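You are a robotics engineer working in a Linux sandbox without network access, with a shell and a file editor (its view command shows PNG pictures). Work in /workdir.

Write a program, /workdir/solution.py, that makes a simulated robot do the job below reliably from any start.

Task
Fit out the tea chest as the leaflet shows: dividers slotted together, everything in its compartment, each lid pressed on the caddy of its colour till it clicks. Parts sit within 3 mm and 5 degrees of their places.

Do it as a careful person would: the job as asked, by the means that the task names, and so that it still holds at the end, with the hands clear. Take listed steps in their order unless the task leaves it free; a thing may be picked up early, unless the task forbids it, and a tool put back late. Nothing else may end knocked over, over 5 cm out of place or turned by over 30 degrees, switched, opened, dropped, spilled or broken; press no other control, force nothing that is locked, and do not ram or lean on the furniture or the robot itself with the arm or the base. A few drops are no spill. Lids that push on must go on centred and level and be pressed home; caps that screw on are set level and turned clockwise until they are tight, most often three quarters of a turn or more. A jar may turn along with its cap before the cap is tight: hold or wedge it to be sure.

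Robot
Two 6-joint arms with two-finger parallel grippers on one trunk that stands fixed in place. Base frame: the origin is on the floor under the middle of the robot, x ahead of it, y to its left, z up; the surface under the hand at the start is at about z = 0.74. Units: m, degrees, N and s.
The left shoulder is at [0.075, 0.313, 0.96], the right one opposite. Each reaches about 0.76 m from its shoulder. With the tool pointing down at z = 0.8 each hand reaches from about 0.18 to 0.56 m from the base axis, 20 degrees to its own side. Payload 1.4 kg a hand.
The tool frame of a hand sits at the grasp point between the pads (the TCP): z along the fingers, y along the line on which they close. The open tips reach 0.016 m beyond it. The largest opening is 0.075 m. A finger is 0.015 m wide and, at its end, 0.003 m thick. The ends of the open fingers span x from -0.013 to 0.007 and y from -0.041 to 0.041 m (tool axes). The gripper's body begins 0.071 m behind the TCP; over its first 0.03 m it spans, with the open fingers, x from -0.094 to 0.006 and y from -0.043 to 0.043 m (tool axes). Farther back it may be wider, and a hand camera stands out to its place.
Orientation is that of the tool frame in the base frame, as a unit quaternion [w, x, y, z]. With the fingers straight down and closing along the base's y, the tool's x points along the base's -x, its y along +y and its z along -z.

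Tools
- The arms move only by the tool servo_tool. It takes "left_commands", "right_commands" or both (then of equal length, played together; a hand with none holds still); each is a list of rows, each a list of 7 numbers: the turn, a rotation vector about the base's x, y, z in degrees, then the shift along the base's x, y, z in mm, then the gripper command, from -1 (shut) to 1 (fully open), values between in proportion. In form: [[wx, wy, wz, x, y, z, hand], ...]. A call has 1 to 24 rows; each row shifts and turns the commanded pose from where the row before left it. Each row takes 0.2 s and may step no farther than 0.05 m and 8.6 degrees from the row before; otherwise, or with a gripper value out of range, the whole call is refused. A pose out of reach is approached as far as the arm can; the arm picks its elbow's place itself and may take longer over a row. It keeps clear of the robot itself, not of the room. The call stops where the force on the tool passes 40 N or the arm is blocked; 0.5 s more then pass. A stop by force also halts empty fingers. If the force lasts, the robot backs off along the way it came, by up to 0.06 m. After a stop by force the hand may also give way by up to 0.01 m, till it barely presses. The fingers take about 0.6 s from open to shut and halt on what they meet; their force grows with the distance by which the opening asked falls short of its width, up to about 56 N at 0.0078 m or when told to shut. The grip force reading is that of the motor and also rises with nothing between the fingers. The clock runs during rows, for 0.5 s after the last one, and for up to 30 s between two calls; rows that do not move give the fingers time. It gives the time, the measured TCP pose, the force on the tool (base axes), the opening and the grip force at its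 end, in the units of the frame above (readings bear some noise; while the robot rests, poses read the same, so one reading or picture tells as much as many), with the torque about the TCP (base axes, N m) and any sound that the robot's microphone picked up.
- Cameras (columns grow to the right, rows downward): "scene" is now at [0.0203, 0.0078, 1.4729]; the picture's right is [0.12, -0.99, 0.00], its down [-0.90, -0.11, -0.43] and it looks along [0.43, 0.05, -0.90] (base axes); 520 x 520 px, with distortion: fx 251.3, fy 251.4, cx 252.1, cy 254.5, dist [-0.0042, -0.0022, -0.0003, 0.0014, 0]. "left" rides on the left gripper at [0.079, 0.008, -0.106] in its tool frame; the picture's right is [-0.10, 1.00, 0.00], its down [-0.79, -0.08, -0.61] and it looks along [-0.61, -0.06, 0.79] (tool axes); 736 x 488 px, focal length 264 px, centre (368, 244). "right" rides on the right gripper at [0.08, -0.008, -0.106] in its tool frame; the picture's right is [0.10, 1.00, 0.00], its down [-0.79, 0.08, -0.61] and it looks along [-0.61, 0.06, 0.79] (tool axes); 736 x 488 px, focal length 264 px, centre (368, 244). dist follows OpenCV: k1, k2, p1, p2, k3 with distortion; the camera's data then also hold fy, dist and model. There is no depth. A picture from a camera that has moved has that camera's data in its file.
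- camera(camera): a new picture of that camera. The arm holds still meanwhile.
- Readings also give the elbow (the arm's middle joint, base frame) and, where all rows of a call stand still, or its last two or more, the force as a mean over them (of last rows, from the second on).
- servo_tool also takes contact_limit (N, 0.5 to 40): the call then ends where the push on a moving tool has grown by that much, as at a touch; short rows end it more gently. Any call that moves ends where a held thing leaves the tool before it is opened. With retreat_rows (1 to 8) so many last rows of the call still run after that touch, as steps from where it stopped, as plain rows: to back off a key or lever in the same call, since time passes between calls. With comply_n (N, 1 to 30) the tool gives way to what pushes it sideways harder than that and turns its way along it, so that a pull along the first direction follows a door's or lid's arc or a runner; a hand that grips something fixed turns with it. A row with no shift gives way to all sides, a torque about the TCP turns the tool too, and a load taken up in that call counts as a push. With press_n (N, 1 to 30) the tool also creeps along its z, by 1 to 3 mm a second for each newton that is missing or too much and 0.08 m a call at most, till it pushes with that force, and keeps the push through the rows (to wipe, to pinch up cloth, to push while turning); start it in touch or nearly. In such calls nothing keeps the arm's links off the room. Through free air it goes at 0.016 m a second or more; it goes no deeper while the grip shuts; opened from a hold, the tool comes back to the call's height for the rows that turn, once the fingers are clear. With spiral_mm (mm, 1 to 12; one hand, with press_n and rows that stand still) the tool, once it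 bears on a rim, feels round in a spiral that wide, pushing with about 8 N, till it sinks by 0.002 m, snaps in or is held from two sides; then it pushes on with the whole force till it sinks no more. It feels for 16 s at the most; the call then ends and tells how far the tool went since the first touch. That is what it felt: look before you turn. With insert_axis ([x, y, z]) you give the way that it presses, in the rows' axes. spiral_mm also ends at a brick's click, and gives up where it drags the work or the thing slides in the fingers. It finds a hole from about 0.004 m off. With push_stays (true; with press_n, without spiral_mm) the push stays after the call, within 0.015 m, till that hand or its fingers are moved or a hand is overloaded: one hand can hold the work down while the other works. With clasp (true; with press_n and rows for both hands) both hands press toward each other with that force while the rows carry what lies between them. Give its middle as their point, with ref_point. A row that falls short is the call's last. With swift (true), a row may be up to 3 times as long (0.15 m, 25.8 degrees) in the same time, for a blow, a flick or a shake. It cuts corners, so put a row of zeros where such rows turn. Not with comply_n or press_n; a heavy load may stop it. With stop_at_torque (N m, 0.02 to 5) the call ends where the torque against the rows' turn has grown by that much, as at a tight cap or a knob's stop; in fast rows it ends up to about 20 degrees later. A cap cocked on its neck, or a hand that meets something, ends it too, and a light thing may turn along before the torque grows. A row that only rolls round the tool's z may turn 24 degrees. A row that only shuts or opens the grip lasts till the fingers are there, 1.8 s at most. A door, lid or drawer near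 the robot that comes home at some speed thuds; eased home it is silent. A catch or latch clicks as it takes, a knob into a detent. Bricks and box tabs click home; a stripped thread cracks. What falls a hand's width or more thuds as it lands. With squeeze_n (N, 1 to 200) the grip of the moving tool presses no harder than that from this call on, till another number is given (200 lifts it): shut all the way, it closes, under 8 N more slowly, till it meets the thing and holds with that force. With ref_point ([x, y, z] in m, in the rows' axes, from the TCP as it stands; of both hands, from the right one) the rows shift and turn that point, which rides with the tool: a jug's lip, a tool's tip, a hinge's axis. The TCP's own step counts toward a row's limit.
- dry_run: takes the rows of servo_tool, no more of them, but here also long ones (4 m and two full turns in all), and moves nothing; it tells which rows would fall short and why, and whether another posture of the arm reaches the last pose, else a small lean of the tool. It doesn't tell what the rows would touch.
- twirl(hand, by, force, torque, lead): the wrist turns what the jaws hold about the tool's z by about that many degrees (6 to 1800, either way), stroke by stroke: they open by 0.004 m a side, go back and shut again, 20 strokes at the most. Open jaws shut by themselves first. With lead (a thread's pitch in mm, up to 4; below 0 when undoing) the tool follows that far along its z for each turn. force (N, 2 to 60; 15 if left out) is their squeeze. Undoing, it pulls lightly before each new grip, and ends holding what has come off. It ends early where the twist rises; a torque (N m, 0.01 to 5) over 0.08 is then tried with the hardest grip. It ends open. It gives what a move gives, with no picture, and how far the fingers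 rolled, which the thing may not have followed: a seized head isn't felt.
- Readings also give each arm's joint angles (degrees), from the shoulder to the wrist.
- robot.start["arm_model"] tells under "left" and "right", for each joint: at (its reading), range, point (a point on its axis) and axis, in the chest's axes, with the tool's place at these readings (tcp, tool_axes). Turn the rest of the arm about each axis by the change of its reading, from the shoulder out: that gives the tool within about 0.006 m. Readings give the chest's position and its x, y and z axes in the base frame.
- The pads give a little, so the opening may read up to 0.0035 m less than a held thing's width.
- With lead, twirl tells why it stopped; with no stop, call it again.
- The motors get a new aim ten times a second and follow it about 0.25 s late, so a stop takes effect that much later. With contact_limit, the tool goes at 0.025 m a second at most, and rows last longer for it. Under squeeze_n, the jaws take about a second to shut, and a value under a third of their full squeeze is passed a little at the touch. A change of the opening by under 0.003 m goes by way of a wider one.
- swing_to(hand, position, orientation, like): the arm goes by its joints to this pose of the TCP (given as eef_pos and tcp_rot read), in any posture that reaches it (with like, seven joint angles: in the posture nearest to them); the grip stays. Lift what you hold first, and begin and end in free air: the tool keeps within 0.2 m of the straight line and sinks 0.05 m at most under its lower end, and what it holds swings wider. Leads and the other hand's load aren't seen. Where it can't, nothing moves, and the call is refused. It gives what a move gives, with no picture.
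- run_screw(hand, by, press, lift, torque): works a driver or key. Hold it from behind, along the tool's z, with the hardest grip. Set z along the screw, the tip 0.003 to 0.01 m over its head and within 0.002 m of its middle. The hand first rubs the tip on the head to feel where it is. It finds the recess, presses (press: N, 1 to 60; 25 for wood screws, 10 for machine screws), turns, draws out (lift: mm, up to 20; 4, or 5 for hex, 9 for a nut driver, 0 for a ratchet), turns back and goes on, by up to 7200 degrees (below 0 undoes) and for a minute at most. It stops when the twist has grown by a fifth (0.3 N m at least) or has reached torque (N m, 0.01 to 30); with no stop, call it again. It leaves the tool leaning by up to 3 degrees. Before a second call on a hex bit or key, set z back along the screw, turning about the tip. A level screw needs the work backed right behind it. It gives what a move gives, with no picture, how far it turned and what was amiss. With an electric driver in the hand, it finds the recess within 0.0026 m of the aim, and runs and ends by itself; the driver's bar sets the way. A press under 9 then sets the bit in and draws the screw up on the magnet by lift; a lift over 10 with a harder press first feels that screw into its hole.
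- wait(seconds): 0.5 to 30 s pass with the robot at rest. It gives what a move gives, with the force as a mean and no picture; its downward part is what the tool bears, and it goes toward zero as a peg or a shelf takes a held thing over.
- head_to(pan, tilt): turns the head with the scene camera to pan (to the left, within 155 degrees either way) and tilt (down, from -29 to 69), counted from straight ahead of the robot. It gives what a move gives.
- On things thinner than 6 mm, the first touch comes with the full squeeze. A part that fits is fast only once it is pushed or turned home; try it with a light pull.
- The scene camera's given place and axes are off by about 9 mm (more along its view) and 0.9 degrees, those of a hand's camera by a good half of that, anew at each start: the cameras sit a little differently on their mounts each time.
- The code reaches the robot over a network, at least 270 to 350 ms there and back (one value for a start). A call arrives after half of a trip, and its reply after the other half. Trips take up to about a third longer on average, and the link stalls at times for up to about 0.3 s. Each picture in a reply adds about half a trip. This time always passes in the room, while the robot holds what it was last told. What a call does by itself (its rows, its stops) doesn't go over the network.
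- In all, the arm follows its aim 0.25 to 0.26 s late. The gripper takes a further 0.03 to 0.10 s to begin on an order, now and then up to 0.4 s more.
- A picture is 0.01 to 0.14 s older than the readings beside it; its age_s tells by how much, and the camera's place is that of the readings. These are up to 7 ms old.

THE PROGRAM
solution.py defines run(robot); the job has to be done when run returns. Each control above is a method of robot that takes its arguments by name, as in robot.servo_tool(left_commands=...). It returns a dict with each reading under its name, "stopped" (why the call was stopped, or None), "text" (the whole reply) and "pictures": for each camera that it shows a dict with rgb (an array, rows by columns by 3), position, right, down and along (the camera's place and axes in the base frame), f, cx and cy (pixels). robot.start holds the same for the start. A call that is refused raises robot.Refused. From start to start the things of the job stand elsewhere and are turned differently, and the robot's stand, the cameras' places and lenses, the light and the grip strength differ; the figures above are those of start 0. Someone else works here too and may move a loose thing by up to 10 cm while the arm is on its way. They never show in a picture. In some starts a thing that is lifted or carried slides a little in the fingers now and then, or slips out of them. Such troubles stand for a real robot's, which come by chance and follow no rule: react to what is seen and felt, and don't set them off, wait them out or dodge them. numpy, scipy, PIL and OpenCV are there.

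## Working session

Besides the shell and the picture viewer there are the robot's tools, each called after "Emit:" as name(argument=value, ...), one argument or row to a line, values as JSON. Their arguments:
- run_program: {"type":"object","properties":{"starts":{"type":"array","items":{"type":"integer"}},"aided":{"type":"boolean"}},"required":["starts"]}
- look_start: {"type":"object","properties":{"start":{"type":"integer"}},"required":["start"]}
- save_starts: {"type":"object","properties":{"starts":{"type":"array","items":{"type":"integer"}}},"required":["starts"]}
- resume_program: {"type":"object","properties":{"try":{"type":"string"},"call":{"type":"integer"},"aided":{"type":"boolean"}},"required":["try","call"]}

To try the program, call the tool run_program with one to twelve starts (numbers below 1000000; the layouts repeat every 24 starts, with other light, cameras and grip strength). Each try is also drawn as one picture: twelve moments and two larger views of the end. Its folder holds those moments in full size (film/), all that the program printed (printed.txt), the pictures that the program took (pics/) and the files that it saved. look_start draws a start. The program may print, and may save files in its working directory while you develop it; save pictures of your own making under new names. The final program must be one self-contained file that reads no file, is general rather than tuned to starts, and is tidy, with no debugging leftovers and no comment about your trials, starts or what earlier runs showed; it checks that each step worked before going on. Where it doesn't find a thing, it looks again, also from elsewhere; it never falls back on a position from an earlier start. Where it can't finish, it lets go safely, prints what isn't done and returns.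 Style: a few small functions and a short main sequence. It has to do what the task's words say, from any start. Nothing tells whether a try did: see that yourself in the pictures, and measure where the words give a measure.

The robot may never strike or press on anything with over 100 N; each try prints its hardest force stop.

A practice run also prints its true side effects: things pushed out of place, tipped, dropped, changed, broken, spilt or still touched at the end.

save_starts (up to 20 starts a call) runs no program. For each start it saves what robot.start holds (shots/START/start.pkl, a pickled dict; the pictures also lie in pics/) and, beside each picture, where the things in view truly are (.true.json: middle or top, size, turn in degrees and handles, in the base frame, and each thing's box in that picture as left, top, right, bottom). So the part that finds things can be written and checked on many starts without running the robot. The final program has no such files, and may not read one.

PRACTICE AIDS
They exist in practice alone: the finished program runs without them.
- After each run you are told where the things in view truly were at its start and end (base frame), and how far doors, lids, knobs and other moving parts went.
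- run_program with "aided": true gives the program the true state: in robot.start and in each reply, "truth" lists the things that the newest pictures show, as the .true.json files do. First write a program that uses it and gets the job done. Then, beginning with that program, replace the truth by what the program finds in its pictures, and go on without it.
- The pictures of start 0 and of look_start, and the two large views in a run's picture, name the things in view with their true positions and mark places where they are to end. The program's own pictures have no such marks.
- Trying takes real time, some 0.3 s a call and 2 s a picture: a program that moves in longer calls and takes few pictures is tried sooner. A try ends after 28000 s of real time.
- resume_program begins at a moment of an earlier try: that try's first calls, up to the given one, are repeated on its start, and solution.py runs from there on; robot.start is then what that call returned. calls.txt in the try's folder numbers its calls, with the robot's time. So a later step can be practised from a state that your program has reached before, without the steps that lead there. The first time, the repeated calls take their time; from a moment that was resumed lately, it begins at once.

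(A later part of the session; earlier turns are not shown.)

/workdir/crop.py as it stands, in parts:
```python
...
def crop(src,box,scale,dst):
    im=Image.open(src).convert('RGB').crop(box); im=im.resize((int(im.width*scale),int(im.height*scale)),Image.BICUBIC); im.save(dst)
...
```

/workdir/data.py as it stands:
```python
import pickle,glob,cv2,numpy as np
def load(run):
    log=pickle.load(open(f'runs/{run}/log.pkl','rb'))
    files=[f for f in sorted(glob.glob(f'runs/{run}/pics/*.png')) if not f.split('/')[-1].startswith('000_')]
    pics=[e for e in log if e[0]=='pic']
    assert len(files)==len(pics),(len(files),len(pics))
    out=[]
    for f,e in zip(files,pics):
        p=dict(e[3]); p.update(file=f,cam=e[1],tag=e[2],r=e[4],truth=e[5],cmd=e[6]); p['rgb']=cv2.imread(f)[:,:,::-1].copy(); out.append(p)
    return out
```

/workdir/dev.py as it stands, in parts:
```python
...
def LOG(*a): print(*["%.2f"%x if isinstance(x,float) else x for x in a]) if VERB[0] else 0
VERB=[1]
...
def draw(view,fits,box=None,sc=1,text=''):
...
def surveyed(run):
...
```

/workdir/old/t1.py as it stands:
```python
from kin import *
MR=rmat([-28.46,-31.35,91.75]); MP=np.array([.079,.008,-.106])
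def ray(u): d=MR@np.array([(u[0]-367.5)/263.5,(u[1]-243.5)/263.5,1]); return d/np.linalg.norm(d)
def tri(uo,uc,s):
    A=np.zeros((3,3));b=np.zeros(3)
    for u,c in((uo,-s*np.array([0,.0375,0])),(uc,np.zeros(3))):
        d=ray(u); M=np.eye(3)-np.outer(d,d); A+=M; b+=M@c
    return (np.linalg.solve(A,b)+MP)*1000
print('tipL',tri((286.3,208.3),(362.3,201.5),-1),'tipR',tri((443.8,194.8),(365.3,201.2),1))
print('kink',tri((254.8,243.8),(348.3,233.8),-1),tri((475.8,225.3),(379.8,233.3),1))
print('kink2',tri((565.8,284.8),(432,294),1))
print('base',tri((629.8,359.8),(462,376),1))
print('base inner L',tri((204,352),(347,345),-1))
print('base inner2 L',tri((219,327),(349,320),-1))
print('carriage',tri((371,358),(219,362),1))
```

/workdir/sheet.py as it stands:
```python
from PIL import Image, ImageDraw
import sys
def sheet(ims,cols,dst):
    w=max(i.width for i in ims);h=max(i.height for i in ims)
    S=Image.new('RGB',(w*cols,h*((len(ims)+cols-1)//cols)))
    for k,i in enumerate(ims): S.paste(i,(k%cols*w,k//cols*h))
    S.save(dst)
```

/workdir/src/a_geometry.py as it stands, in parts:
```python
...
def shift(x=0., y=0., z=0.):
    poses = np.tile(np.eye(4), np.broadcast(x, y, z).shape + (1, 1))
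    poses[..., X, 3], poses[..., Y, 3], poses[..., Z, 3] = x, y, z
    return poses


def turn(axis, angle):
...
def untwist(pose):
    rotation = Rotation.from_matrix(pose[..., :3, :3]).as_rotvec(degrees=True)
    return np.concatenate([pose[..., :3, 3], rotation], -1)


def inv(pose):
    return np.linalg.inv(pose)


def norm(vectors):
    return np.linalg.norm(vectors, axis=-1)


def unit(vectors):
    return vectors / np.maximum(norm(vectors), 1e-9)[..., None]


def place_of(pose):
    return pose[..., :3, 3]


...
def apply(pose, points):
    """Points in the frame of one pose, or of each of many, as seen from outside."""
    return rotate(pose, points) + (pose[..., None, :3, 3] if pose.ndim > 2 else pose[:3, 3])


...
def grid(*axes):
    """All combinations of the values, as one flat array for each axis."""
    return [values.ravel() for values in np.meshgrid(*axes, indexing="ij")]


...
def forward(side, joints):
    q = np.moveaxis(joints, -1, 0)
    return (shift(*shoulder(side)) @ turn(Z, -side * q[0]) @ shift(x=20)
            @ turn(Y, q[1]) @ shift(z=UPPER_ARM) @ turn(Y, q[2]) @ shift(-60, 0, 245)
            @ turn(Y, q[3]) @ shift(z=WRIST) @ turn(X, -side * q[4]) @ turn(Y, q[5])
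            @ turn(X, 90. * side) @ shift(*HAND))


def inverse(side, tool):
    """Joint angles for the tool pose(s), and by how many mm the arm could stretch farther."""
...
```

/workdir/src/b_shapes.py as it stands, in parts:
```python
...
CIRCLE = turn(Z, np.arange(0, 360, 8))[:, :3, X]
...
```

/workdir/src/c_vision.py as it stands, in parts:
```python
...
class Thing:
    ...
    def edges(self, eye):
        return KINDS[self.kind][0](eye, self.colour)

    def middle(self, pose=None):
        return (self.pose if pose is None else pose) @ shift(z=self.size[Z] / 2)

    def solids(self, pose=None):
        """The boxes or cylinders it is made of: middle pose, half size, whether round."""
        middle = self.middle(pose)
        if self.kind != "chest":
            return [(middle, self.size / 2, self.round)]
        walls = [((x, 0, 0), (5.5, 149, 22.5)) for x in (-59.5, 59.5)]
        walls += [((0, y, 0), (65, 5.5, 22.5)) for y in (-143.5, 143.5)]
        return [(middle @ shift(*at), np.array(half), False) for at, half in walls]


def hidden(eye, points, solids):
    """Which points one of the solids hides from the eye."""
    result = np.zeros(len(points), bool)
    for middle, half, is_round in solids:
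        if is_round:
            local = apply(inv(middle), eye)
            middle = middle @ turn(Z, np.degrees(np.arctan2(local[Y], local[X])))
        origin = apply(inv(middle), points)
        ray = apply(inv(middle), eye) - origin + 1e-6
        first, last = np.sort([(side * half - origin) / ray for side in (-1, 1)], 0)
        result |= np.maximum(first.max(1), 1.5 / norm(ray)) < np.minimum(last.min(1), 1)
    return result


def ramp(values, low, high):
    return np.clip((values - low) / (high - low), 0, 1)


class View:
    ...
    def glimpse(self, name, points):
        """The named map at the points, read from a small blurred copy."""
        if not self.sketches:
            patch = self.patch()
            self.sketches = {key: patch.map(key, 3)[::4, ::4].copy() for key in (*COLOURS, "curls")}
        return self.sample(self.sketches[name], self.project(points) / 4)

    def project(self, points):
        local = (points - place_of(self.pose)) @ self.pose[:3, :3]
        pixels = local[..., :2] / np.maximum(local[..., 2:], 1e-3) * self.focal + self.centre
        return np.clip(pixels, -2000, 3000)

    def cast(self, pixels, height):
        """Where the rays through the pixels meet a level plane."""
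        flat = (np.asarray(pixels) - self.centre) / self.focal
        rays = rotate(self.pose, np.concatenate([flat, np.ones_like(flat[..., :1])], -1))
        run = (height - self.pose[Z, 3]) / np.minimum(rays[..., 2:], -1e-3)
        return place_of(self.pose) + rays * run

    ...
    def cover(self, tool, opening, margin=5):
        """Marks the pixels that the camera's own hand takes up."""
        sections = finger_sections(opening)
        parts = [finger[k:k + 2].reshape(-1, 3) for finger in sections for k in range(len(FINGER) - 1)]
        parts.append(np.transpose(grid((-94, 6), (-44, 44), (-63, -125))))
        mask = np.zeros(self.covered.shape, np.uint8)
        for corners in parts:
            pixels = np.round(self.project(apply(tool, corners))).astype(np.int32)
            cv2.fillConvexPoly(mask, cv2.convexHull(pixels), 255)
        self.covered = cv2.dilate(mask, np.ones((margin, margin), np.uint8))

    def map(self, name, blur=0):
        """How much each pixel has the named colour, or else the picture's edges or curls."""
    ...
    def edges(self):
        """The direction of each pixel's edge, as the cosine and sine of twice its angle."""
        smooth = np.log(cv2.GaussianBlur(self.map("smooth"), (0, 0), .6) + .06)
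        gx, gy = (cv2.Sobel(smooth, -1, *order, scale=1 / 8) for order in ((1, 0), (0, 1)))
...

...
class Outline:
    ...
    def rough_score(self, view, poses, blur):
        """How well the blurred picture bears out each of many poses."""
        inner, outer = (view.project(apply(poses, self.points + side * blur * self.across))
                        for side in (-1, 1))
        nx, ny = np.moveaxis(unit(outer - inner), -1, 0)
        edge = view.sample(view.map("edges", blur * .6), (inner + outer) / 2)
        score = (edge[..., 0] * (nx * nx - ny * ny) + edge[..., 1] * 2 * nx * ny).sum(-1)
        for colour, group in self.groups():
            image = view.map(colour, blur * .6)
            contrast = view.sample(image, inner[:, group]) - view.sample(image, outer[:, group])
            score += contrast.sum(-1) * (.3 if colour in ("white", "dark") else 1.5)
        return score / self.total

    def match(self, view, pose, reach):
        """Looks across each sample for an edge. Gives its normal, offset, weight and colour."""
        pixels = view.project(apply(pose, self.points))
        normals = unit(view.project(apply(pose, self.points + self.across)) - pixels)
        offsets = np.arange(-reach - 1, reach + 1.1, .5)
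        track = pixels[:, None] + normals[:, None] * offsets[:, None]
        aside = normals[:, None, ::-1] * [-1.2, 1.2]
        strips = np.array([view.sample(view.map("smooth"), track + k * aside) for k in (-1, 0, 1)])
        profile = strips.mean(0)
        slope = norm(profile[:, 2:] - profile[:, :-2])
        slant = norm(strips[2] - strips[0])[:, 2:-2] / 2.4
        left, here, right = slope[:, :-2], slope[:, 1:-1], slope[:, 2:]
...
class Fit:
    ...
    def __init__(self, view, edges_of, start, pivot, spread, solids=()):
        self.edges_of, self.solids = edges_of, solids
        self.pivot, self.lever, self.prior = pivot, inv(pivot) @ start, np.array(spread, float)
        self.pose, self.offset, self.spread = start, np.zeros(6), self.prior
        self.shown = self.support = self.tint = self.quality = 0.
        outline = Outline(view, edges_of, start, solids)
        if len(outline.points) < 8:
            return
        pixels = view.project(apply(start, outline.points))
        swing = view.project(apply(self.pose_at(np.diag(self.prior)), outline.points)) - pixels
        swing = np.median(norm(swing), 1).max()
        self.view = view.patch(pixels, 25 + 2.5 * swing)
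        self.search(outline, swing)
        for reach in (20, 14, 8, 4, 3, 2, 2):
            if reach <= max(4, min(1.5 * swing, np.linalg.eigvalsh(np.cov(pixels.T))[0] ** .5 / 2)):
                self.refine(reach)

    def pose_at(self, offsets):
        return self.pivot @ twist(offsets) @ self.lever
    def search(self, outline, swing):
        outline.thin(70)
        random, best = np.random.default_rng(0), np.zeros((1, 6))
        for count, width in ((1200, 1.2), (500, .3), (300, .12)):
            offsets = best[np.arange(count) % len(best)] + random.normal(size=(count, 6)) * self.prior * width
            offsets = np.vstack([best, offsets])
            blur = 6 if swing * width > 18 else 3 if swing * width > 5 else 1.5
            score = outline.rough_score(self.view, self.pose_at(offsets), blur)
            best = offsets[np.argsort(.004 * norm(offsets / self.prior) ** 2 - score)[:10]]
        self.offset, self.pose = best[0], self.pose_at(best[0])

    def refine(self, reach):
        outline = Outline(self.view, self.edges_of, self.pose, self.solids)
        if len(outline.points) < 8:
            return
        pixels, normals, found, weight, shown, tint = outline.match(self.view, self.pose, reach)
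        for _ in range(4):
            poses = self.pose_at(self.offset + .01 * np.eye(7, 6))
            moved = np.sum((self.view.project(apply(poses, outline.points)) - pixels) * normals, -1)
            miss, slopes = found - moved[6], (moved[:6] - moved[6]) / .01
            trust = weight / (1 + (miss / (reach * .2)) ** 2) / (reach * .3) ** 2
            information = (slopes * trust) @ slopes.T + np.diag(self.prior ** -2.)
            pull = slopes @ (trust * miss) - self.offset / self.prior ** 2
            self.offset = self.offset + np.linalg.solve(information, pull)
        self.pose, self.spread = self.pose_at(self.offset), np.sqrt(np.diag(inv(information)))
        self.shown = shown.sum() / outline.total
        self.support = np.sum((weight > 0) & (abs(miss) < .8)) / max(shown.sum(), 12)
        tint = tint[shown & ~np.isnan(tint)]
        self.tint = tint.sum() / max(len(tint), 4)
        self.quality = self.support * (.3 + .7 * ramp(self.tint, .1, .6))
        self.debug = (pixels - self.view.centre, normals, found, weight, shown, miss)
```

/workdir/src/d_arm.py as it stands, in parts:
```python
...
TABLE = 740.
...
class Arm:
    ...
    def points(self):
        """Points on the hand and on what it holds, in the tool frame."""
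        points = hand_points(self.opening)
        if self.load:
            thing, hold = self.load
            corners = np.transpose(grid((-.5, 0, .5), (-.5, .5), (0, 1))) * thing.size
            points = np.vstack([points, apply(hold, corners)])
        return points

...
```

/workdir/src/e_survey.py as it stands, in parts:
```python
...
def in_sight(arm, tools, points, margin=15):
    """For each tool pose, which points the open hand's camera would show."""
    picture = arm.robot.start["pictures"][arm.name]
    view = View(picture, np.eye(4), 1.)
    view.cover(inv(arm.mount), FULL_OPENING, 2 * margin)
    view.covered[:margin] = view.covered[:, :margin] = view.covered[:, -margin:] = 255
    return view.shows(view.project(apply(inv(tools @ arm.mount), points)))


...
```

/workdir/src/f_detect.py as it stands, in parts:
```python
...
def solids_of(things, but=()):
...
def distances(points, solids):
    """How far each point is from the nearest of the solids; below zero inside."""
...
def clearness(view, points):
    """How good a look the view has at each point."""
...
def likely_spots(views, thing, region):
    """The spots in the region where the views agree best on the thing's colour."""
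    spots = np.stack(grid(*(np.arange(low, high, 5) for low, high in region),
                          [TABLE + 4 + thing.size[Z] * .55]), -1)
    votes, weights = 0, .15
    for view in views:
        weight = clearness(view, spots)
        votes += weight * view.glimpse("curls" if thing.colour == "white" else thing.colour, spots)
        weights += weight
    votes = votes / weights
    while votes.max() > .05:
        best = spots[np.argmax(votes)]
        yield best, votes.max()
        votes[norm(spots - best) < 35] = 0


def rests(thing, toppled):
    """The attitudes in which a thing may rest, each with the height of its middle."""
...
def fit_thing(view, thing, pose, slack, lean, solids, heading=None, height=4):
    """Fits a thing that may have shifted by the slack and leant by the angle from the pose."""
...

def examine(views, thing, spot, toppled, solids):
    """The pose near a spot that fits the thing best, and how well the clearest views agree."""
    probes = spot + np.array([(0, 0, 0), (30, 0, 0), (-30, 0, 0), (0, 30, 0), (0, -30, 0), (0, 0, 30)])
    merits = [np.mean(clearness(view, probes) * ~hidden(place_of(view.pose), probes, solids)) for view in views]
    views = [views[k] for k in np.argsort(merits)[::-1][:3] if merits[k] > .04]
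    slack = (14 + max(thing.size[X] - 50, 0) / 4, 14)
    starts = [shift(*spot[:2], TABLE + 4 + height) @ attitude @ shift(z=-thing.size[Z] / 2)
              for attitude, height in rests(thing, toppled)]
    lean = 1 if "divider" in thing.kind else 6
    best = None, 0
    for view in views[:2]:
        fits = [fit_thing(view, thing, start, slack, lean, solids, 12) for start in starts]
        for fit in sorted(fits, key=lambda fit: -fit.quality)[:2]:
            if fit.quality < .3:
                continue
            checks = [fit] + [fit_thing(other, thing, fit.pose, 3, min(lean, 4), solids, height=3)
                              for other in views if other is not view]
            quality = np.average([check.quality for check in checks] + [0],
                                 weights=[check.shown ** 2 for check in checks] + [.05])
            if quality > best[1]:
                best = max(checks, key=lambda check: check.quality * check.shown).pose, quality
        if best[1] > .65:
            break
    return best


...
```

```bash
cd /workdir; timeout 400 python3 -m cProfile -s tottime t1.py 008_start25 | head -45 | cut -c1-400; cat v/008_start25.txt | cut -c1-110
```

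```text
008_start25 84s **woolo [12  5 -4] 1/0; woosh [ 0  1 -3] 0/0; woosh [ 1  0 -3] 0/0; woosh [ 0  1 -4] 0/0; woosh [ 1  2 -4] 0/0; greli [ 0 -6 -6] 15/14; greca [0 0 1] 0/0; yelca [ 0 -3 -3] 1/0; redca [-1 -6  4] 1/0; bluca [0 1 1] 0/0; purca [1 0 0] 0/0; pinca [ 1  3 -1] 0/0; ambja [ 7  3 -5] 2/0; ambja [ 4 -1 -6] 92/90; whija [-1  3 -3] 4/0; **whija [ 425 -529    2] 92/0
rss 331.556
         19226986 function calls (19204219 primitive calls) in 97.931 seconds

   Ordered by: internal time

   ncalls  tottime  percall  cumtime  percall filename:lineno(function)
    27462   10.098    0.000   10.956    0.000 <string>:398(project)
   516713    8.538    0.000    8.538    0.000 {method 'reduce' of 'numpy.ufunc' objects}
     5313    5.841    0.001   26.337    0.005 <string>:351(hidden)
    32036    4.690    0.000    4.690    0.000 {remap}
   254252    3.806    0.000    7.555    0.000 _linalg.py:557(inv)
   270872    3.777    0.000    4.758    0.000 <string>:69(rotate)
     5429    3.570    0.001    3.570    0.001 {GaussianBlur}
   270872    3.090    0.000    7.848    0.000 <string>:73(apply)
     1980    2.966    0.001   26.293    0.013 <string>:490(rough_score)
   218180    2.554    0.000    8.057    0.000 _linalg.py:2623(norm)
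    95410    2.145    0.000    2.145    0.000 {method 'sort' of 'numpy.ndarray' objects}
     3151    1.897    0.001    6.574    0.002 <string>:503(match)
    27141    1.590    0.000    2.765    0.000 <string>:40(twist)
     3165    1.450    0.000   39.027    0.012 <string>:575(refine)
    80110    1.293    0.000    2.821    0.000 <string>:31(turn)
    20159    1.239    0.000    1.798    0.000 <string>:365(ramp)
     1211    1.228    0.001    3.353    0.003 <string>:456(colour_map)
    83927    1.210    0.000    1.210    0.000 _methods.py:98(_clip)
29172/23695    1.082    0.000   10.757    0.000 <string>:430(map)
    44688    1.026    0.000    4.506    0.000 <string>:61(unit)
      679    0.913    0.001    3.289    0.005 <string>:444(edges)
   161643    0.910    0.000    1.234    0.000 _twodim_base_impl.py:176(eye)
   145004    0.840    0.000    1.765    0.000 _shape_base_impl.py:1211(tile)
    13729    0.803    0.000    2.833    0.000 <string>:198(rim_edges)
    21379    0.774    0.000    2.494    0.000 numeric.py:1556(cross)
   355252    0.767    0.000    0.767    0.000 {method 'astype' of 'numpy.ndarray' objects}
    19055    0.766    0.000    3.058    0.000 <string>:561(pose_at)
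      679    0.743    0.001    1.116    0.002 <string>:441(smooth)
   145815    0.734    0.000    1.051    0.000 numeric.py:1420(normalize_axis_tuple)
    12670    0.730    0.000    3.705    0.000 <string>:208(wall_edges)
    64894    0.663    0.000    1.988    0.000 <string>:25(shift)
   275526    0.623    0.000    1.195    0.000 _linalg.py:207(_commonType)
    29779    0.599    0.000    3.015    0.000 <string>:175(line)
     3825    0.589    0.000   30.915    0.008 <string>:472(__init__)
       25    0.587    0.023    0.587    0.023 {imread}
   242136    0.553    0.000    0.554    0.000 {built-in method numpy.array}
      660    0.552    0.001   28.331    0.043 <string>:564(search)
     5131    0.536    0.000    0.536    0.000 <string>:487(groups)
examine wood long divider False [473.35 146.67 764.9 ] 0.84 [488.69 149.42 762.89  -0.9    0.78   1.06]
examine wood short divider False [408.35 336.67 764.9 ] 0.82 [396.62 337.05 763.69   0.46   0.27  -0.25]
examine wood short divider False [353.35 186.67 764.9 ] 0.89 [397.87 186.58 764.34  -0.39   0.32  -0.31]
examine wood short divider False [353.35 236.67 764.9 ] 0.90 [397.12 237.58 762.8    0.17   0.04  -0.2 ]
examine wood short divider False [358.35 286.67 764.9 ] 0.85 [397.49 288.23 763.39   0.65   0.23  -0.14]
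examine green lid False [ 418.35 -508.33  752.8 ] 0.90 [ 419.16 -524.51  747.64   15.72   -0.06    2.75]
examine yellow lid False [ 368.35 -348.33  752.8 ] 0.92 [ 360.84 -339.83  746.04    0.2    -0.8    -0.88]
examine red lid False [ 353.35 -168.33  752.8 ] 0.92 [ 349.64 -164.32  751.54   -6.86    0.09  -10.24]
examine blue lid False [ 318.35 -468.33  752.8 ] 0.85 [ 303.81 -480.23  745.89    2.3   -12.94  -10.56]
examine purple lid False [ 453.35 -383.33  752.8 ] 0.82 [ 439.8  -384.77  746.23   -0.17    0.59    2.11]
examine green caddy False [ 423.35 -508.33  777.  ] 0 
examine green caddy False [ 533.35 -553.33  777.  ] 0.84 [ 538.6  -568.65  770.77    0.37    0.06   -6.16]
examine yellow caddy False [ 373.35 -338.33  777.  ] 0 
examine yellow caddy False [673.35 336.67 777.  ] 0 
examine yellow caddy False [428.35 -88.33 777.  ] 0 
examine yellow caddy False [428.35 -53.33 777.  ] 0 
examine yellow caddy False [708.35 341.67 777.  ] 0 
examine red caddy False [ 703.35 -523.33  777.  ] 0.82 [ 712.53 -537.72  773.68   -0.81   -0.6     0.53]
examine blue caddy False [ 318.35 -463.33  777.  ] 0 
examine blue caddy False [ 803.35 -273.33  777.  ] 0 
examine blue caddy False [ 588.35 -448.33  777.  ] 0.83 [ 598.47 -457.21  779.19   -0.03   -0.05   -2.4 ]
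examine purple caddy False [ 433.35 -378.33  777.  ] 0 
examine purple caddy False [ 798.35 -293.33  777.  ] 0 
examine purple caddy False [ 513.35 -353.33  777.  ] 0.75 [ 519.55 -340.1   777.58   -0.33    0.72   -5.26]
examine pink carton False [393.35 461.67 775.9 ] 0.79 [380.62 464.19 767.53  -0.13   0.77  30.55]
examine amber jar False [673.35 341.67 775.9 ] 0 
examine amber jar False [628.35 436.67 775.9 ] 0.73 [650.1  445.38 764.3    1.64  -1.51 -15.57]
examine amber jar False [673.35 341.67 775.9 ] 0 
examine amber jar False [708.35 341.67 775.9 ] 0 
examine amber jar False [428.35 -53.33 775.9 ] 0 
examine amber jar False [653.35 311.67 775.9 ] 0 
examine amber jar False [ 373.35 -338.33  775.9 ] 0 
examine white jar False [ 698.35 -308.33  775.9 ] 0 
examine white jar False [308.35 226.67 775.9 ] 0.68 [293.93 244.99 765.67   4.01   1.14  18.16]
examine white jar False [483.35 411.67 775.9 ] 0.59 [478.08 428.75 770.84  -0.24   0.54  14.81]
examine white jar False [758.35  11.67 775.9 ] 0.34 [758.67 -26.13 777.35   0.66   4.51   0.63]
examine white jar False [758.35 -88.33 775.9 ] 0 
examine white jar False [ 698.35 -308.33  775.9 ] 0 
examine white jar False [483.35 411.67 775.9 ] 0.59 [478.08 428.75 770.84  -0.24   0.54  14.81]
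examine white jar False [758.35  11.67 775.9 ] 0.34 [758.67 -26.13 777.35   0.66   4.51   0.63]
examine white jar False [758.35 -88.33 775.9 ] 0 
examine white jar False [ 703.35 -493.33  775.9 ] 0.46 [ 706.95 -525.34  777.59   -0.04   -2.33   12.18]
examine yellow caddy True [ 373.35 -338.33  777.  ] 0.37 [ 377.   -336.44  773.37  166.36   -2.31  -37.53]
examine yellow caddy True [673.35 336.67 777.  ] 0 
examine yellow caddy True [428.35 -88.33 777.  ] 0 
examine yellow caddy True [428.35 -53.33 777.  ] 0 
examine yellow caddy True [708.35 341.67 777.  ] 0 
examine amber jar True [673.35 341.67 775.9 ] 0.64 [697.43 338.07 755.83  72.72  73.19  78.78]
examine amber jar True [708.35 341.67 775.9 ] 0.65 [697.68 337.97 755.48  79.38  68.98  84.69]
examine amber jar True [428.35 -53.33 775.9 ] 0 
examine amber jar True [653.35 311.67 775.9 ] 0.64 [697.7  337.97 755.41  79.74  68.84  85.04]
examine amber jar True [ 373.35 -338.33  775.9 ] 0 
examine white jar True [ 698.35 -308.33  775.9 ] 0.67 [ 721.98 -285.91  770.91   92.47   -2.59   -2.39]
examine white jar True [483.35 411.67 775.9 ] 0.56 [483.36 434.39 763.87 179.15  -8.26  -1.7 ]
examine white jar True [758.35  11.67 775.9 ] 0.41 [754.59  30.59 764.51  81.73 -16.98 -18.92]
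examine white jar True [758.35 -88.33 775.9 ] 0.34 [748.49 -74.24 767.39  90.09  -3.82  -4.99]
examine white jar True [ 703.35 -493.33  775.9 ] 0.52 [ 707.75 -526.28  778.18  168.5    -1.12   20.04]
examine yellow caddy False [ 373.35 -338.33  777.  ] 0 
examine yellow caddy False [428.35 -88.33 777.  ] 0 
examine yellow caddy False [428.35 -53.33 777.  ] 0 
examine yellow caddy False [ 508.35 -453.33  777.  ] 0.68 [ 509.25 -470.7   775.48    1.49   -0.41   -2.3 ]
examine yellow caddy False [ 373.35 -303.33  777.  ] 0 
```

```bash
cd /workdir; cat > t2.py <<'E'
from dev import *
VERB[0]=0; r,arms,chest,views=surveyed('008_start25'); print(untwist(chest.pose))
ims=[]
for spot in ([722,-286,771.],[478,429,771.],[294,245,766.],[509,-470,775.]):
    spot=np.array(spot); m=[clearness(v,spot[None])[0] for v in views]
    for k in np.argsort(m)[::-1][:3]:
        c=np.clip(views[k].project(spot).astype(int),70,[666,418]); ims.append(draw(views[k],[],(c[0]-70,c[1]-70,c[0]+70,c[1]+70),2,'%d %.2f'%(k,m[k])))
sheet(ims,6,'v/a.png')
E
timeout 100 python3 t2.py
```

```text
[503.35 -68.33 740.     0.     0.     0.18]
```

View /workdir/v/a.png

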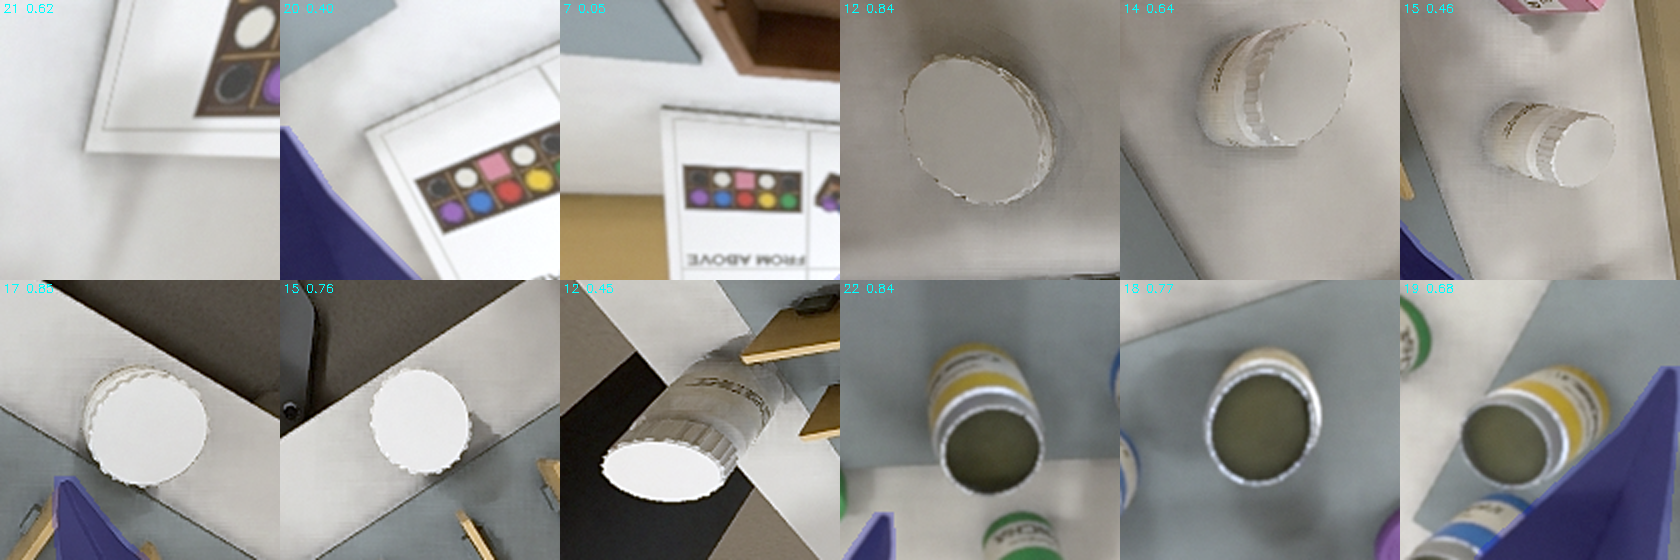

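```bash
cd /workdir; cat > t3.py <<'E'
import json,glob,numpy as np,pickle
L={}
for s in range(24):
    T={}
    for f in glob.glob(f'shots/{s}/pics/*.true.json'):
        d=json.load(open(f)); 
        for t in (d if isinstance(d,list) else d.get('things',[])):
            if 'centre' in t: T[t['name'],tuple(np.round(t['centre'],2))]=t
    for run in glob.glob(f'runs/00[4-8]_start*'):
        if int(run.split('start')[1])%24==s and glob.glob(run+'/log.pkl'):
            f=open(run+'/log.pkl','rb')
            try:
                while 1:
                    e=pickle.load(f)
                    for t in (e[2].get('truth') or []) if isinstance(e,tuple) and len(e)==3 and isinstance(e[2],dict) else []: T.setdefault((t['name'],tuple(np.round(t['centre'],2))),t)
            except Exception: pass
    L[s]=list(T.values()); 
print({s:len(L[s]) for s in L}); print(set(t['name'] for s in L for t in L[s]))
print(L[0][0])
E
timeout 100 python3 t3.py; ls runs; cat data.py | head -30
```

```text
{0: 16, 1: 16, 2: 16, 3: 16, 4: 16, 5: 19, 6: 16, 7: 16, 8: 19, 9: 16, 10: 16, 11: 16, 12: 16, 13: 16, 14: 16, 15: 17, 16: 16, 17: 17, 18: 16, 19: 19, 20: 16, 21: 16, 22: 16, 23: 16}
{'long divider', 'creamer jar', 'pink sugar carton', 'green caddy lid', 'blue caddy lid', 'red tea caddy', 'yellow tea caddy', 'purple tea caddy', 'red caddy lid', 'short divider', 'yellow caddy lid', 'green tea caddy', 'blue tea caddy', 'honey jar'}
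{'name': 'long divider', 'centre': [0.488, 0.246, 0.767], 'size': [0.283, 0.004, 0.038], 'yaw': 0.0, 'tilt': 0, 'foot_top_z': [0.748, 0.786], 'box': [201, 241, 249, 307]}
002_start1
004_start0
005_start0
005_start2
005_start20
005_start5
006_start0
006_start20
007_start0
008_start25
008_start29
008_start32
008_start39
008_start41
008_start43
import pickle,glob,cv2,numpy as np
def load(run):
    log=pickle.load(open(f'runs/{run}/log.pkl','rb'))
    files=[f for f in sorted(glob.glob(f'runs/{run}/pics/*.png')) if not f.split('/')[-1].startswith('000_')]
    pics=[e for e in log if e[0]=='pic']
    assert len(files)==len(pics),(len(files),len(pics))
    out=[]
    for f,e in zip(files,pics):
        p=dict(e[3]); p.update(file=f,cam=e[1],tag=e[2],r=e[4],truth=e[5],cmd=e[6]); p['rgb']=cv2.imread(f)[:,:,::-1].copy(); out.append(p)
    return out
```

```bash
cd /workdir; cat >> t3.py <<'E'
import cv2
im=np.full((1300,1700,3),255,'u1')
def P(x,y): return (int(850-y*1.3),int(800-x*1.3))
for s in L:
    ld=[t for t in L[s] if 'long' in t['name']][0]; c=np.array(ld['centre'][:2])*1000+[25.5,-213]
    for t in L[s]:
        if 'divider' in t['name']: continue
        p=np.array(t['centre'][:2])*1000-c; col=(0,0,255) if 'lid' in t['name'] else (0,150,0) if 'caddy' in t['name'] else (255,0,0)
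        cv2.circle(im,P(*p),5 if t['tilt']<45 else 12,col,-1 if t['tilt']>4 else 1); cv2.putText(im,str(s),P(*p),0,.35,col)
cv2.rectangle(im,P(-65,-149),P(65,149),(0,0,0))
for v in range(-600,601,100): cv2.putText(im,str(v),P(-260,v),0,.5,(0,0,0)); cv2.putText(im,str(v),P(v,640),0,.5,(0,0,0))
cv2.imwrite('v/a.png',im[330:1180])
pickle.dump(L,open('layouts.pkl','wb'))
E
timeout 100 python3 t3.py >/dev/null
```

```text
(no output)
```

View /workdir/v/a.png

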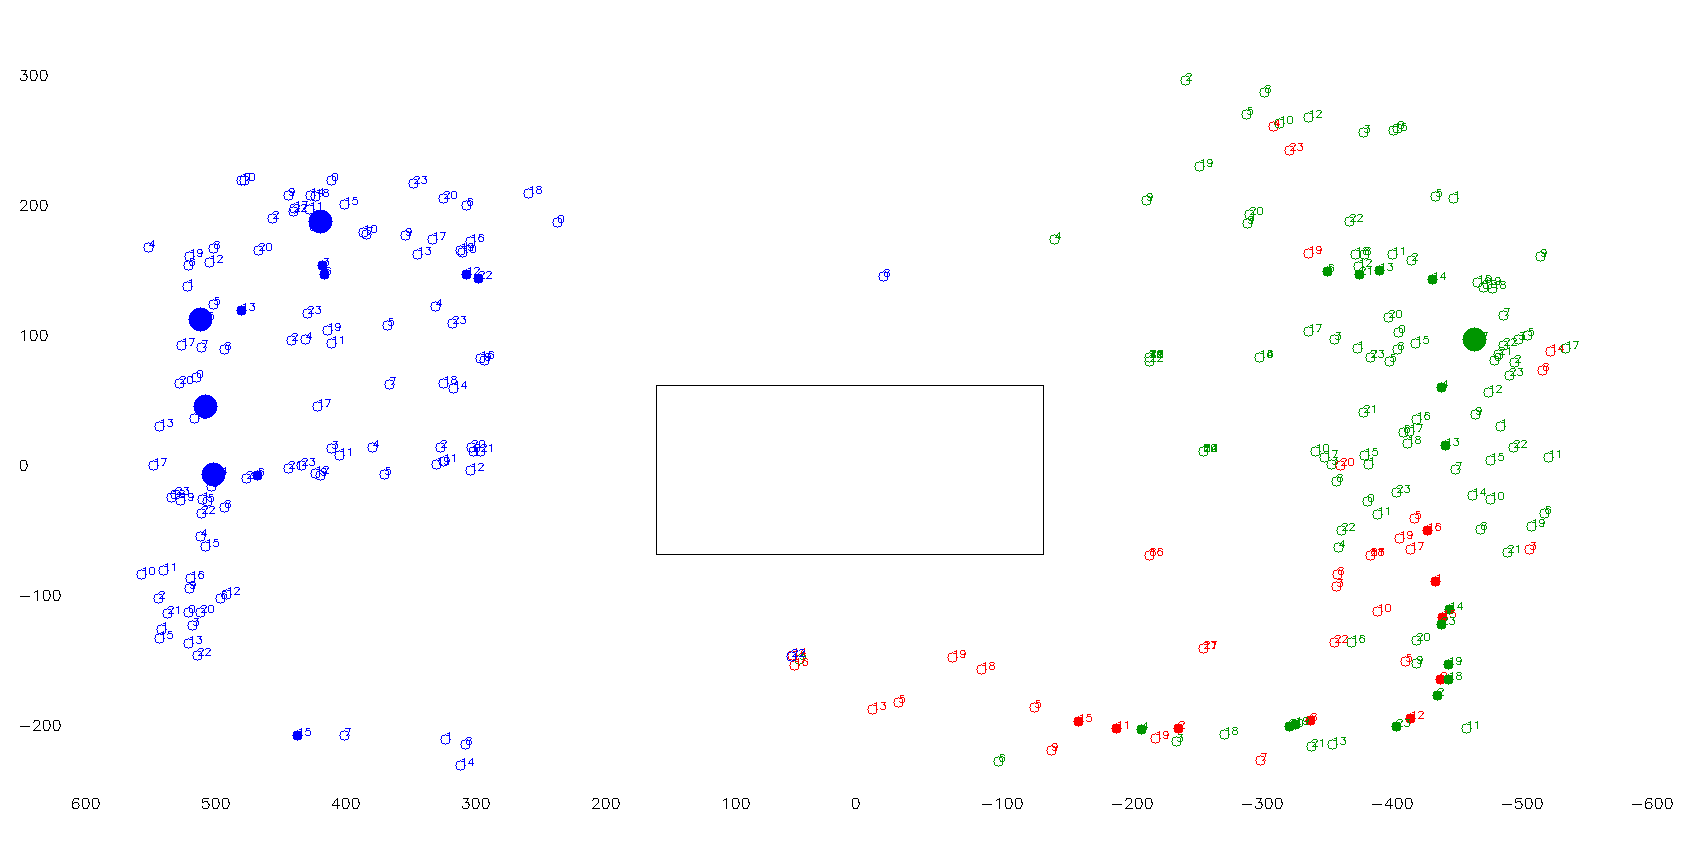

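```bash
cd /workdir; python3 - <<'E'
p='src/c_vision.py'; s=open(p).read()
a=s.index('    result = np.zeros(len(points), bool)'); b=s.index('def ramp')
s=s[:a]+'''    if not solids:
        return np.zeros(len(points), bool)
    middles, halves, is_round = map(np.array, zip(*solids))
    local = apply(inv(middles), eye[None])[:, 0]
    inward = inv(middles @ turn(Z, is_round * np.degrees(np.arctan2(local[:, Y], local[:, X]))))
    origin = np.moveaxis(apply(inward, points), -1, 0)
    ray = np.moveaxis(apply(inward, eye[None]), -1, 0) - origin + 1e-6
    centre, half = -origin / ray, halves.T[..., None] / abs(ray)
    first, last = (centre - half).max(0), (centre + half).min(0)
    return (np.maximum(first, 1.5 / norm(points - eye)) < np.minimum(last, 1)).any(0)


'''+s[b:]
a=s.index('    def project'); b=s.index('    def cast')
s=s[:a]+'''    def project(self, points, poses=np.eye(4)):
        """The pixels of the points, which are given in the frame of a pose or of each of many."""
        seen = (inv(self.pose) @ poses).astype(np.float32)
        x, y, z = np.moveaxis(seen[..., :3, :3] @ np.float32(points).T + seen[..., :3, 3:], -2, 0)
        scale = self.focal / np.maximum(z, 1)
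        return np.stack([np.clip(along * scale + np.float32(centre), -2000, 3000)
                         for along, centre in zip((x, y), self.centre)], -1)

'''+s[b:]
s=s.replace("view.project(apply(poses, self.points + side * blur * self.across))","view.project(self.points + side * blur * self.across, poses)")
s=s.replace("view.project(apply(pose, self.points))","view.project(self.points, pose)").replace("view.project(apply(pose, self.points + self.across))","view.project(self.points + self.across, pose)")
s=s.replace("view.project(apply(start, outline.points))","view.project(outline.points, start)").replace("view.project(apply(self.pose_at(np.diag(self.prior)), outline.points))","view.project(outline.points, self.pose_at(np.diag(self.prior)))")
s=s.replace("self.view.project(apply(poses, outline.points))","self.view.project(outline.points, poses)").replace("self.project(apply(tool, corners))","self.project(corners, tool)")
s=s.replace("self.offset + .01 * np.eye(7, 6)","self.offset + .1 * np.eye(7, 6)").replace("(moved[:6] - moved[6]) / .01","(moved[:6] - moved[6]) / .1")
s=s.replace("nx, ny = np.moveaxis(unit(outer - inner), -1, 0)","nx, ny = np.moveaxis(outer - inner, -1, 0)").replace("(edge[..., 0] * (nx * nx - ny * ny) + edge[..., 1] * 2 * nx * ny).sum(-1)","((edge[..., 0] * (nx * nx - ny * ny) + edge[..., 1] * 2 * nx * ny) / (nx * nx + ny * ny + 1e-6)).sum(-1)")
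s=s.replace("((1200, 1.2), (500, .3), (300, .12))","((800, 1.2), (350, .3), (200, .12))")
open(p,'w').write(s)
p='src/a_geometry.py'; s=open(p).read()
s=s.replace("return np.linalg.norm(vectors, axis=-1)",'return np.sqrt(np.einsum("...i,...i", vectors, vectors))')
open(p,'w').write(s)
p='src/e_survey.py'; s=open(p).read()
s=s.replace("view.project(apply(inv(tools @ arm.mount), points))","view.project(points, inv(tools @ arm.mount))")
open(p,'w').write(s)
p='src/f_detect.py'; s=open(p).read()
a=s.index('def examine')
s=s[:a]+'''def best_views(views, points, solids, count=3):
    merits = [np.mean(clearness(view, points) * ~hidden(place_of(view.pose), points, solids)) for view in views]
    return [views[k] for k in np.argsort(merits)[::-1][:count] if merits[k] > .04]


def examine(views, thing, spot, toppled, solids):
    """The pose near a spot that fits the thing best, and how well the clearest views agree."""
    slack = (14 + max(thing.size[X] - 50, 0) / 3, 14)
    starts = [shift(*spot[:2], TABLE + 4 + height) @ attitude @ shift(z=-thing.size[Z] / 2)
              for attitude, height in rests(thing, toppled)]
    lean = 1 if "divider" in thing.kind else 6
    best = None, 0
    for view in best_views(views, spot + CIRCLE[::5] * max(thing.size) * .6, solids, 2):
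        patch = view.patch(view.project(spot + CIRCLE * (max(thing.size) + 25)), 30)
        fits = [fit_thing(patch, thing, start, slack, lean, solids, 12) for start in starts]
        for fit in sorted(fits, key=lambda fit: -fit.quality * fit.shown ** .3)[:2]:
            if fit.quality < .3:
                continue
            checks = [fit_thing(other, thing, fit.pose, slack if lean == 1 else 3, min(lean, 4), solids, height=3)
                      for other in best_views(views, thing.corners(fit.pose), solids)]
            quality = np.average([check.quality for check in checks] + [0],
                                 weights=[check.shown for check in checks] + [.15])
            if quality > best[1]:
                best = max(checks, key=lambda check: check.quality * check.shown).pose, quality
        if best[1] > .65:
            break
    return best


def detect(views, things, wanted, region):
    """Looks in the views for the wanted things, surest first; those it finds get their poses."""
    spots, results = {}, {}
    for least, toppled in itertools.product((.66, .54, .42), (False, True)):
        for thing in wanted:
            if thing.pose is not None:
                continue
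            solids = solids_of(things)
            if str(thing) not in spots:
                spots[str(thing)] = likely_spots(views, thing, region)
            free = [spot for spot in spots[str(thing)] if distances(spot, solids) > 12]
            for spot in free[:2 if least > .6 and toppled else 5]:
                key = str(thing), toppled, *spot
                if key not in results:
                    results[key] = examine(views, thing, spot, toppled, solids)
                    LOG('examine', thing, toppled, spot, results[key][1], '' if results[key][0] is None else untwist(thing.middle(results[key][0])))
                pose, quality = results[key]
                if quality > least and distances(place_of(thing.middle(pose)), solids) > min(thing.size) / 2:
                    thing.pose = pose
                    break
'''
s=s.replace('''    votes = votes / weights
    while votes.max() > .05:
        best = spots[np.argmax(votes)]
        yield best, votes.max()
        votes[norm(spots - best) < 35] = 0
''','''    votes, best = votes / weights, []
    while votes.max() > .05 and len(best) < 60:
        best.append(spots[np.argmax(votes)])
        votes[norm(spots - best[-1]) < 35] = 0
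    return best
''')
open(p,'w').write(s)
p='src/c_vision.py'; s=open(p).read()
s=s.replace('''    def solids(self''','''    def corners(self, pose=None):
        """The corners of the box around it, and the middles of the box's long edges."""
        return apply(self.pose if pose is None else pose, np.transpose(grid((-.5, 0, .5), (-.5, .5), (0, 1))) * self.size)

    def solids(self''')
open(p,'w').write(s)
p='src/d_arm.py'; s=open(p).read()
s=s.replace('''            corners = np.transpose(grid((-.5, 0, .5), (-.5, .5), (0, 1))) * thing.size
            points = np.vstack([points, apply(hold, corners)])''','''            points = np.vstack([points, thing.corners(hold)])''')
open(p,'w').write(s)
E
(timeout 500 python3 t1.py 008_start25 008_start29 008_start32 > v/o1 2>&1 &  timeout 500 python3 t1.py 008_start39 008_start41 008_start43 > v/o2 2>&1; sleep 20); cat v/o1 v/o2
```

```text
008_start25 33s woolo [ 1  0 -3] 0/0; woosh [ 0  1 -4] 0/0; woosh [ 1  0 -3] 0/0; woosh [ 1  0 -3] 0/0; woosh [ 1  2 -3] 0/0; greli [ 0 -6 -6] 15/14; greca [ 1 -2 -1] 0/0; yelca [ 0 -3 -2] 1/0; redca [-1 -6  4] 1/0; bluca [0 1 1] 0/0; purca [1 0 0] 0/0; pinca [ 1  3 -2] 0/0; ambja [ 6  2 -4] 2/0; ambja [ 4 -1 -6] 92/90; whija [-1  1 -3] 1/0; whija [0 0 0] 0/0
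rss 286.104
008_start29 41s woolo [-2  3 -1] 0/0; woosh [-2  4 -1] 0/0; woosh [-3  4 -1] 0/0; woosh [-3  6 -1] 1/0; woosh [-1  2 -2] 0/0; **greli [ 0 -4 -9] 2/0; **yelli [ -5  -3 -10] 1/0; **redli [ -3   8 -11] 1/0; **bluli [-3  7 -8] 0/0; greca [ 2 -1 -1] 0/0; yelca [ 3 -2 -2] 1/0; redca [ 3 -4  3] 0/0; bluca [5 1 0] 0/0; purca [ 1  0 -1] 0/0; pinca [-2  7  0] 0/0; ambja [-2  4  0] 3/0; ambja [-1  7 -3] 91/90; whija [ 3  3 -3] 1/0; whija [ 0  5 -2] 178/0
rss 302.296
008_start32 48s **woolo [10  0 -7] 1/0; woosh [ 0  1 -2] 1/0; woosh [ 1  2 -1] 0/0; woosh [-1  4 -2] 0/0; woosh [ 1  1 -3] 0/0; **greli [ 4 -6 -7] 0/0; **yelli [ -1   2 -10] 0/0; **redli [  2  -6 -10] 1/0; **bluli [-5  1 -8] 14/13; greca [ 0 -1 -4] 2/0; yelca [ 2 -2  1] 0/0; redca [-1 -2  1] 0/0; bluca [ 1 -1  2] 0/0; purca [ 0 -1  2] 0/0; pinca [ 1  5 -3] 0/0; **ambja [ 8  2 -8] 1/0; **amber jar missing**; whija [ 2  2 -1] 0/0; whija [ 0  6 -3] 1/0
rss 302.296
008_start39 44s woolo [ 2  0 -2] 0/0; woosh [ 0  1 -2] 1/0; woosh [ 1 -1 -2] 0/0; woosh [ 2 -1 -2] 0/0; woosh [-5 -2 -2] 0/0; **greli [-2 -5 -7] 13/12; yelli [-3  2 -8] 12/10; greca [1 0 1] 0/0; yelca [ 0 -3  1] 0/0; redca [ 0 -1  3] 0/0; bluca [ 0 -2  2] 0/0; purca [3 2 1] 0/0; pinca [ 1  1 -2] 0/0; ambja [ 6  0 -4] 1/0; ambja [-3  3  0] 16/13; whija [ 4  2 -5] 91/90; whija [ 1  2 -1] 2/0
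rss 314.304
008_start41 45s woolo [ 1  1 -2] 0/0; woosh [ 0  1 -4] 0/0; woosh [ 1 -1 -1] 0/0; woosh [-1  1 -3] 0/0; woosh [-1  0 -6] 2/0; **greli [ 3 -5 -8] 1/0; **yelli [ -3   2 -11] 1/0; greca [ 3 -1  2] 0/0; yelca [ 1 -1  1] 0/0; redca [ 2  1 -2] 88/90; bluca [0 0 0] 0/0; purca [ 1 -1 -1] 0/0; pinca [2 1 1] 0/0; ambja [ 4  5 -6] 1/0; ambja [ 3  2 -4] 0/0; whija [ 3  0 -2] 0/0; whija [ 0 -1  2] 1/0
rss 328.508
008_start43 34s woolo [ 1  0 -1] 0/0; woosh [ 1  1 -2] 0/0; woosh [ 3 -3 -5] 1/0; woosh [ 1  2 -2] 0/0; woosh [ 2  2 -5] 0/0; greli [ 2 -4 -6] 1/0; yelli [ 0 -2 -9] 2/0; **redli [ -4  -2 -12] 1/0; **bluli [  9  -3 -11] 0/0; greca [ 1 -4  1] 12/13; yelca [ 6 -6  0] 0/0; redca [5 1 0] 0/0; **bluca [ 4 -8 -2] 0/0; purca [ 1 -2 -3] 17/17; **pinca [ 7 -6 -8] 6/0; ambja [ 4  5 -5] 1/0; ambja [ 3  0 -5] 1/0; whija [ 6  0 -4] 1/0; whija [ 4  4 -5] 1/0
rss 328.508
```

```bash
cd /workdir; ls runs/008_start43 runs/008_start43/film; python3 - <<'E'
from sheet import *
import glob
ims=[Image.open(f'shots/{s}/pics/000_scene.png').crop((0,40,520,400)) for s in (10,6,19)]
f=sorted(glob.glob('runs/008_start43/film/*'))
ims+=[Image.open(x).resize((520,360)) for x in (f[3],f[-2],f[-1])]
sheet(ims,3,'v/a.png')
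E
```

```text
runs/008_start43:
calls.txt
film
film.png
log.pkl
out.txt
pics
printed.txt
solution.py

runs/008_start43/film:
00_0s.png
01_6s.png
02_11s.png
03_27s.png
04_44s.png
05_52s.png
06_68s.png
07_73s.png
08_87s.png
09_101s.png
10_108s.png
11_113s.png
```

View /workdir/v/a.png

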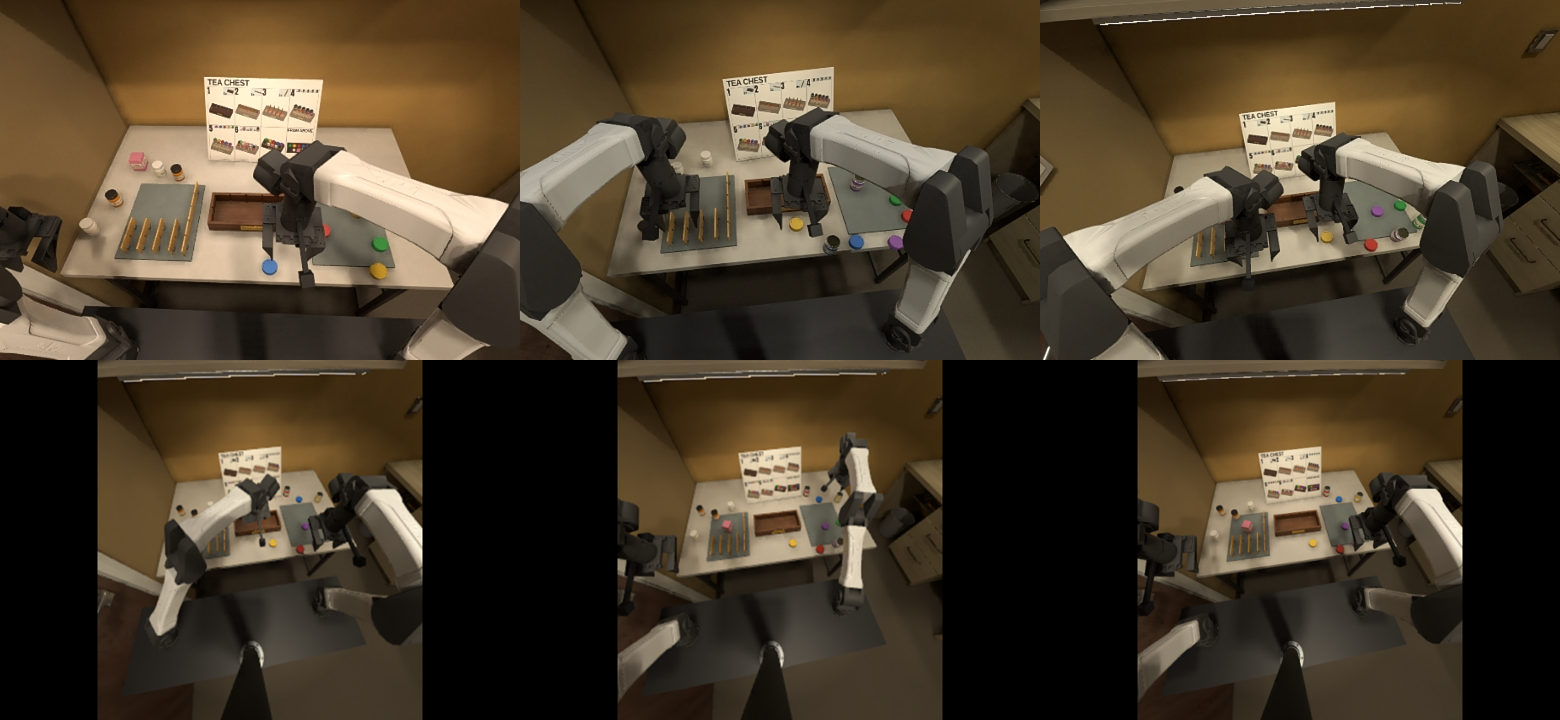

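```bash
cd /workdir; cat > t2.py <<'E'
from dev import *
ims=[]
for run in('008_start25','008_start43','008_start32'):
    VERB[0]=0; r,arms,chest,views=surveyed(run); c=place_of(chest.pose)
    xs,ys=np.arange(400,-320,-4),np.arange(680,-680,-4)
    spots=np.stack(grid(xs,ys,[0]),-1)+c
    row=[]
    for name in('white','plain'):
        votes,weights=0,.02
        for v in views:
            if name=='plain':
                p=v.patch(); sm=p.map('smooth'); v.sketches['plain']=(ramp(cv2.GaussianBlur(norm(p.map('edges')),(0,0),3),.3,.1)*p.map('white',3))[::4,::4].copy()
            w=np.concatenate([clearness(v,s) for s in np.array_split(spots,3)]); g=np.concatenate([v.glimpse(name,s) for s in np.array_split(spots,3)]); votes=votes+w*g; weights=weights+w
        ims.append(Image.fromarray((255*np.clip(votes/weights,0,1)).reshape(len(xs),-1).astype('u1')).resize((680,360)))
    # sag
    if run=='008_start25':
        cmd={a.name:forward(a.side,inverse(a.side,np.eye(4))[0]) for a in []}
sheet(ims,2,'v/a.png')
E
timeout 200 python3 t2.py
```

```text
(no output)
```

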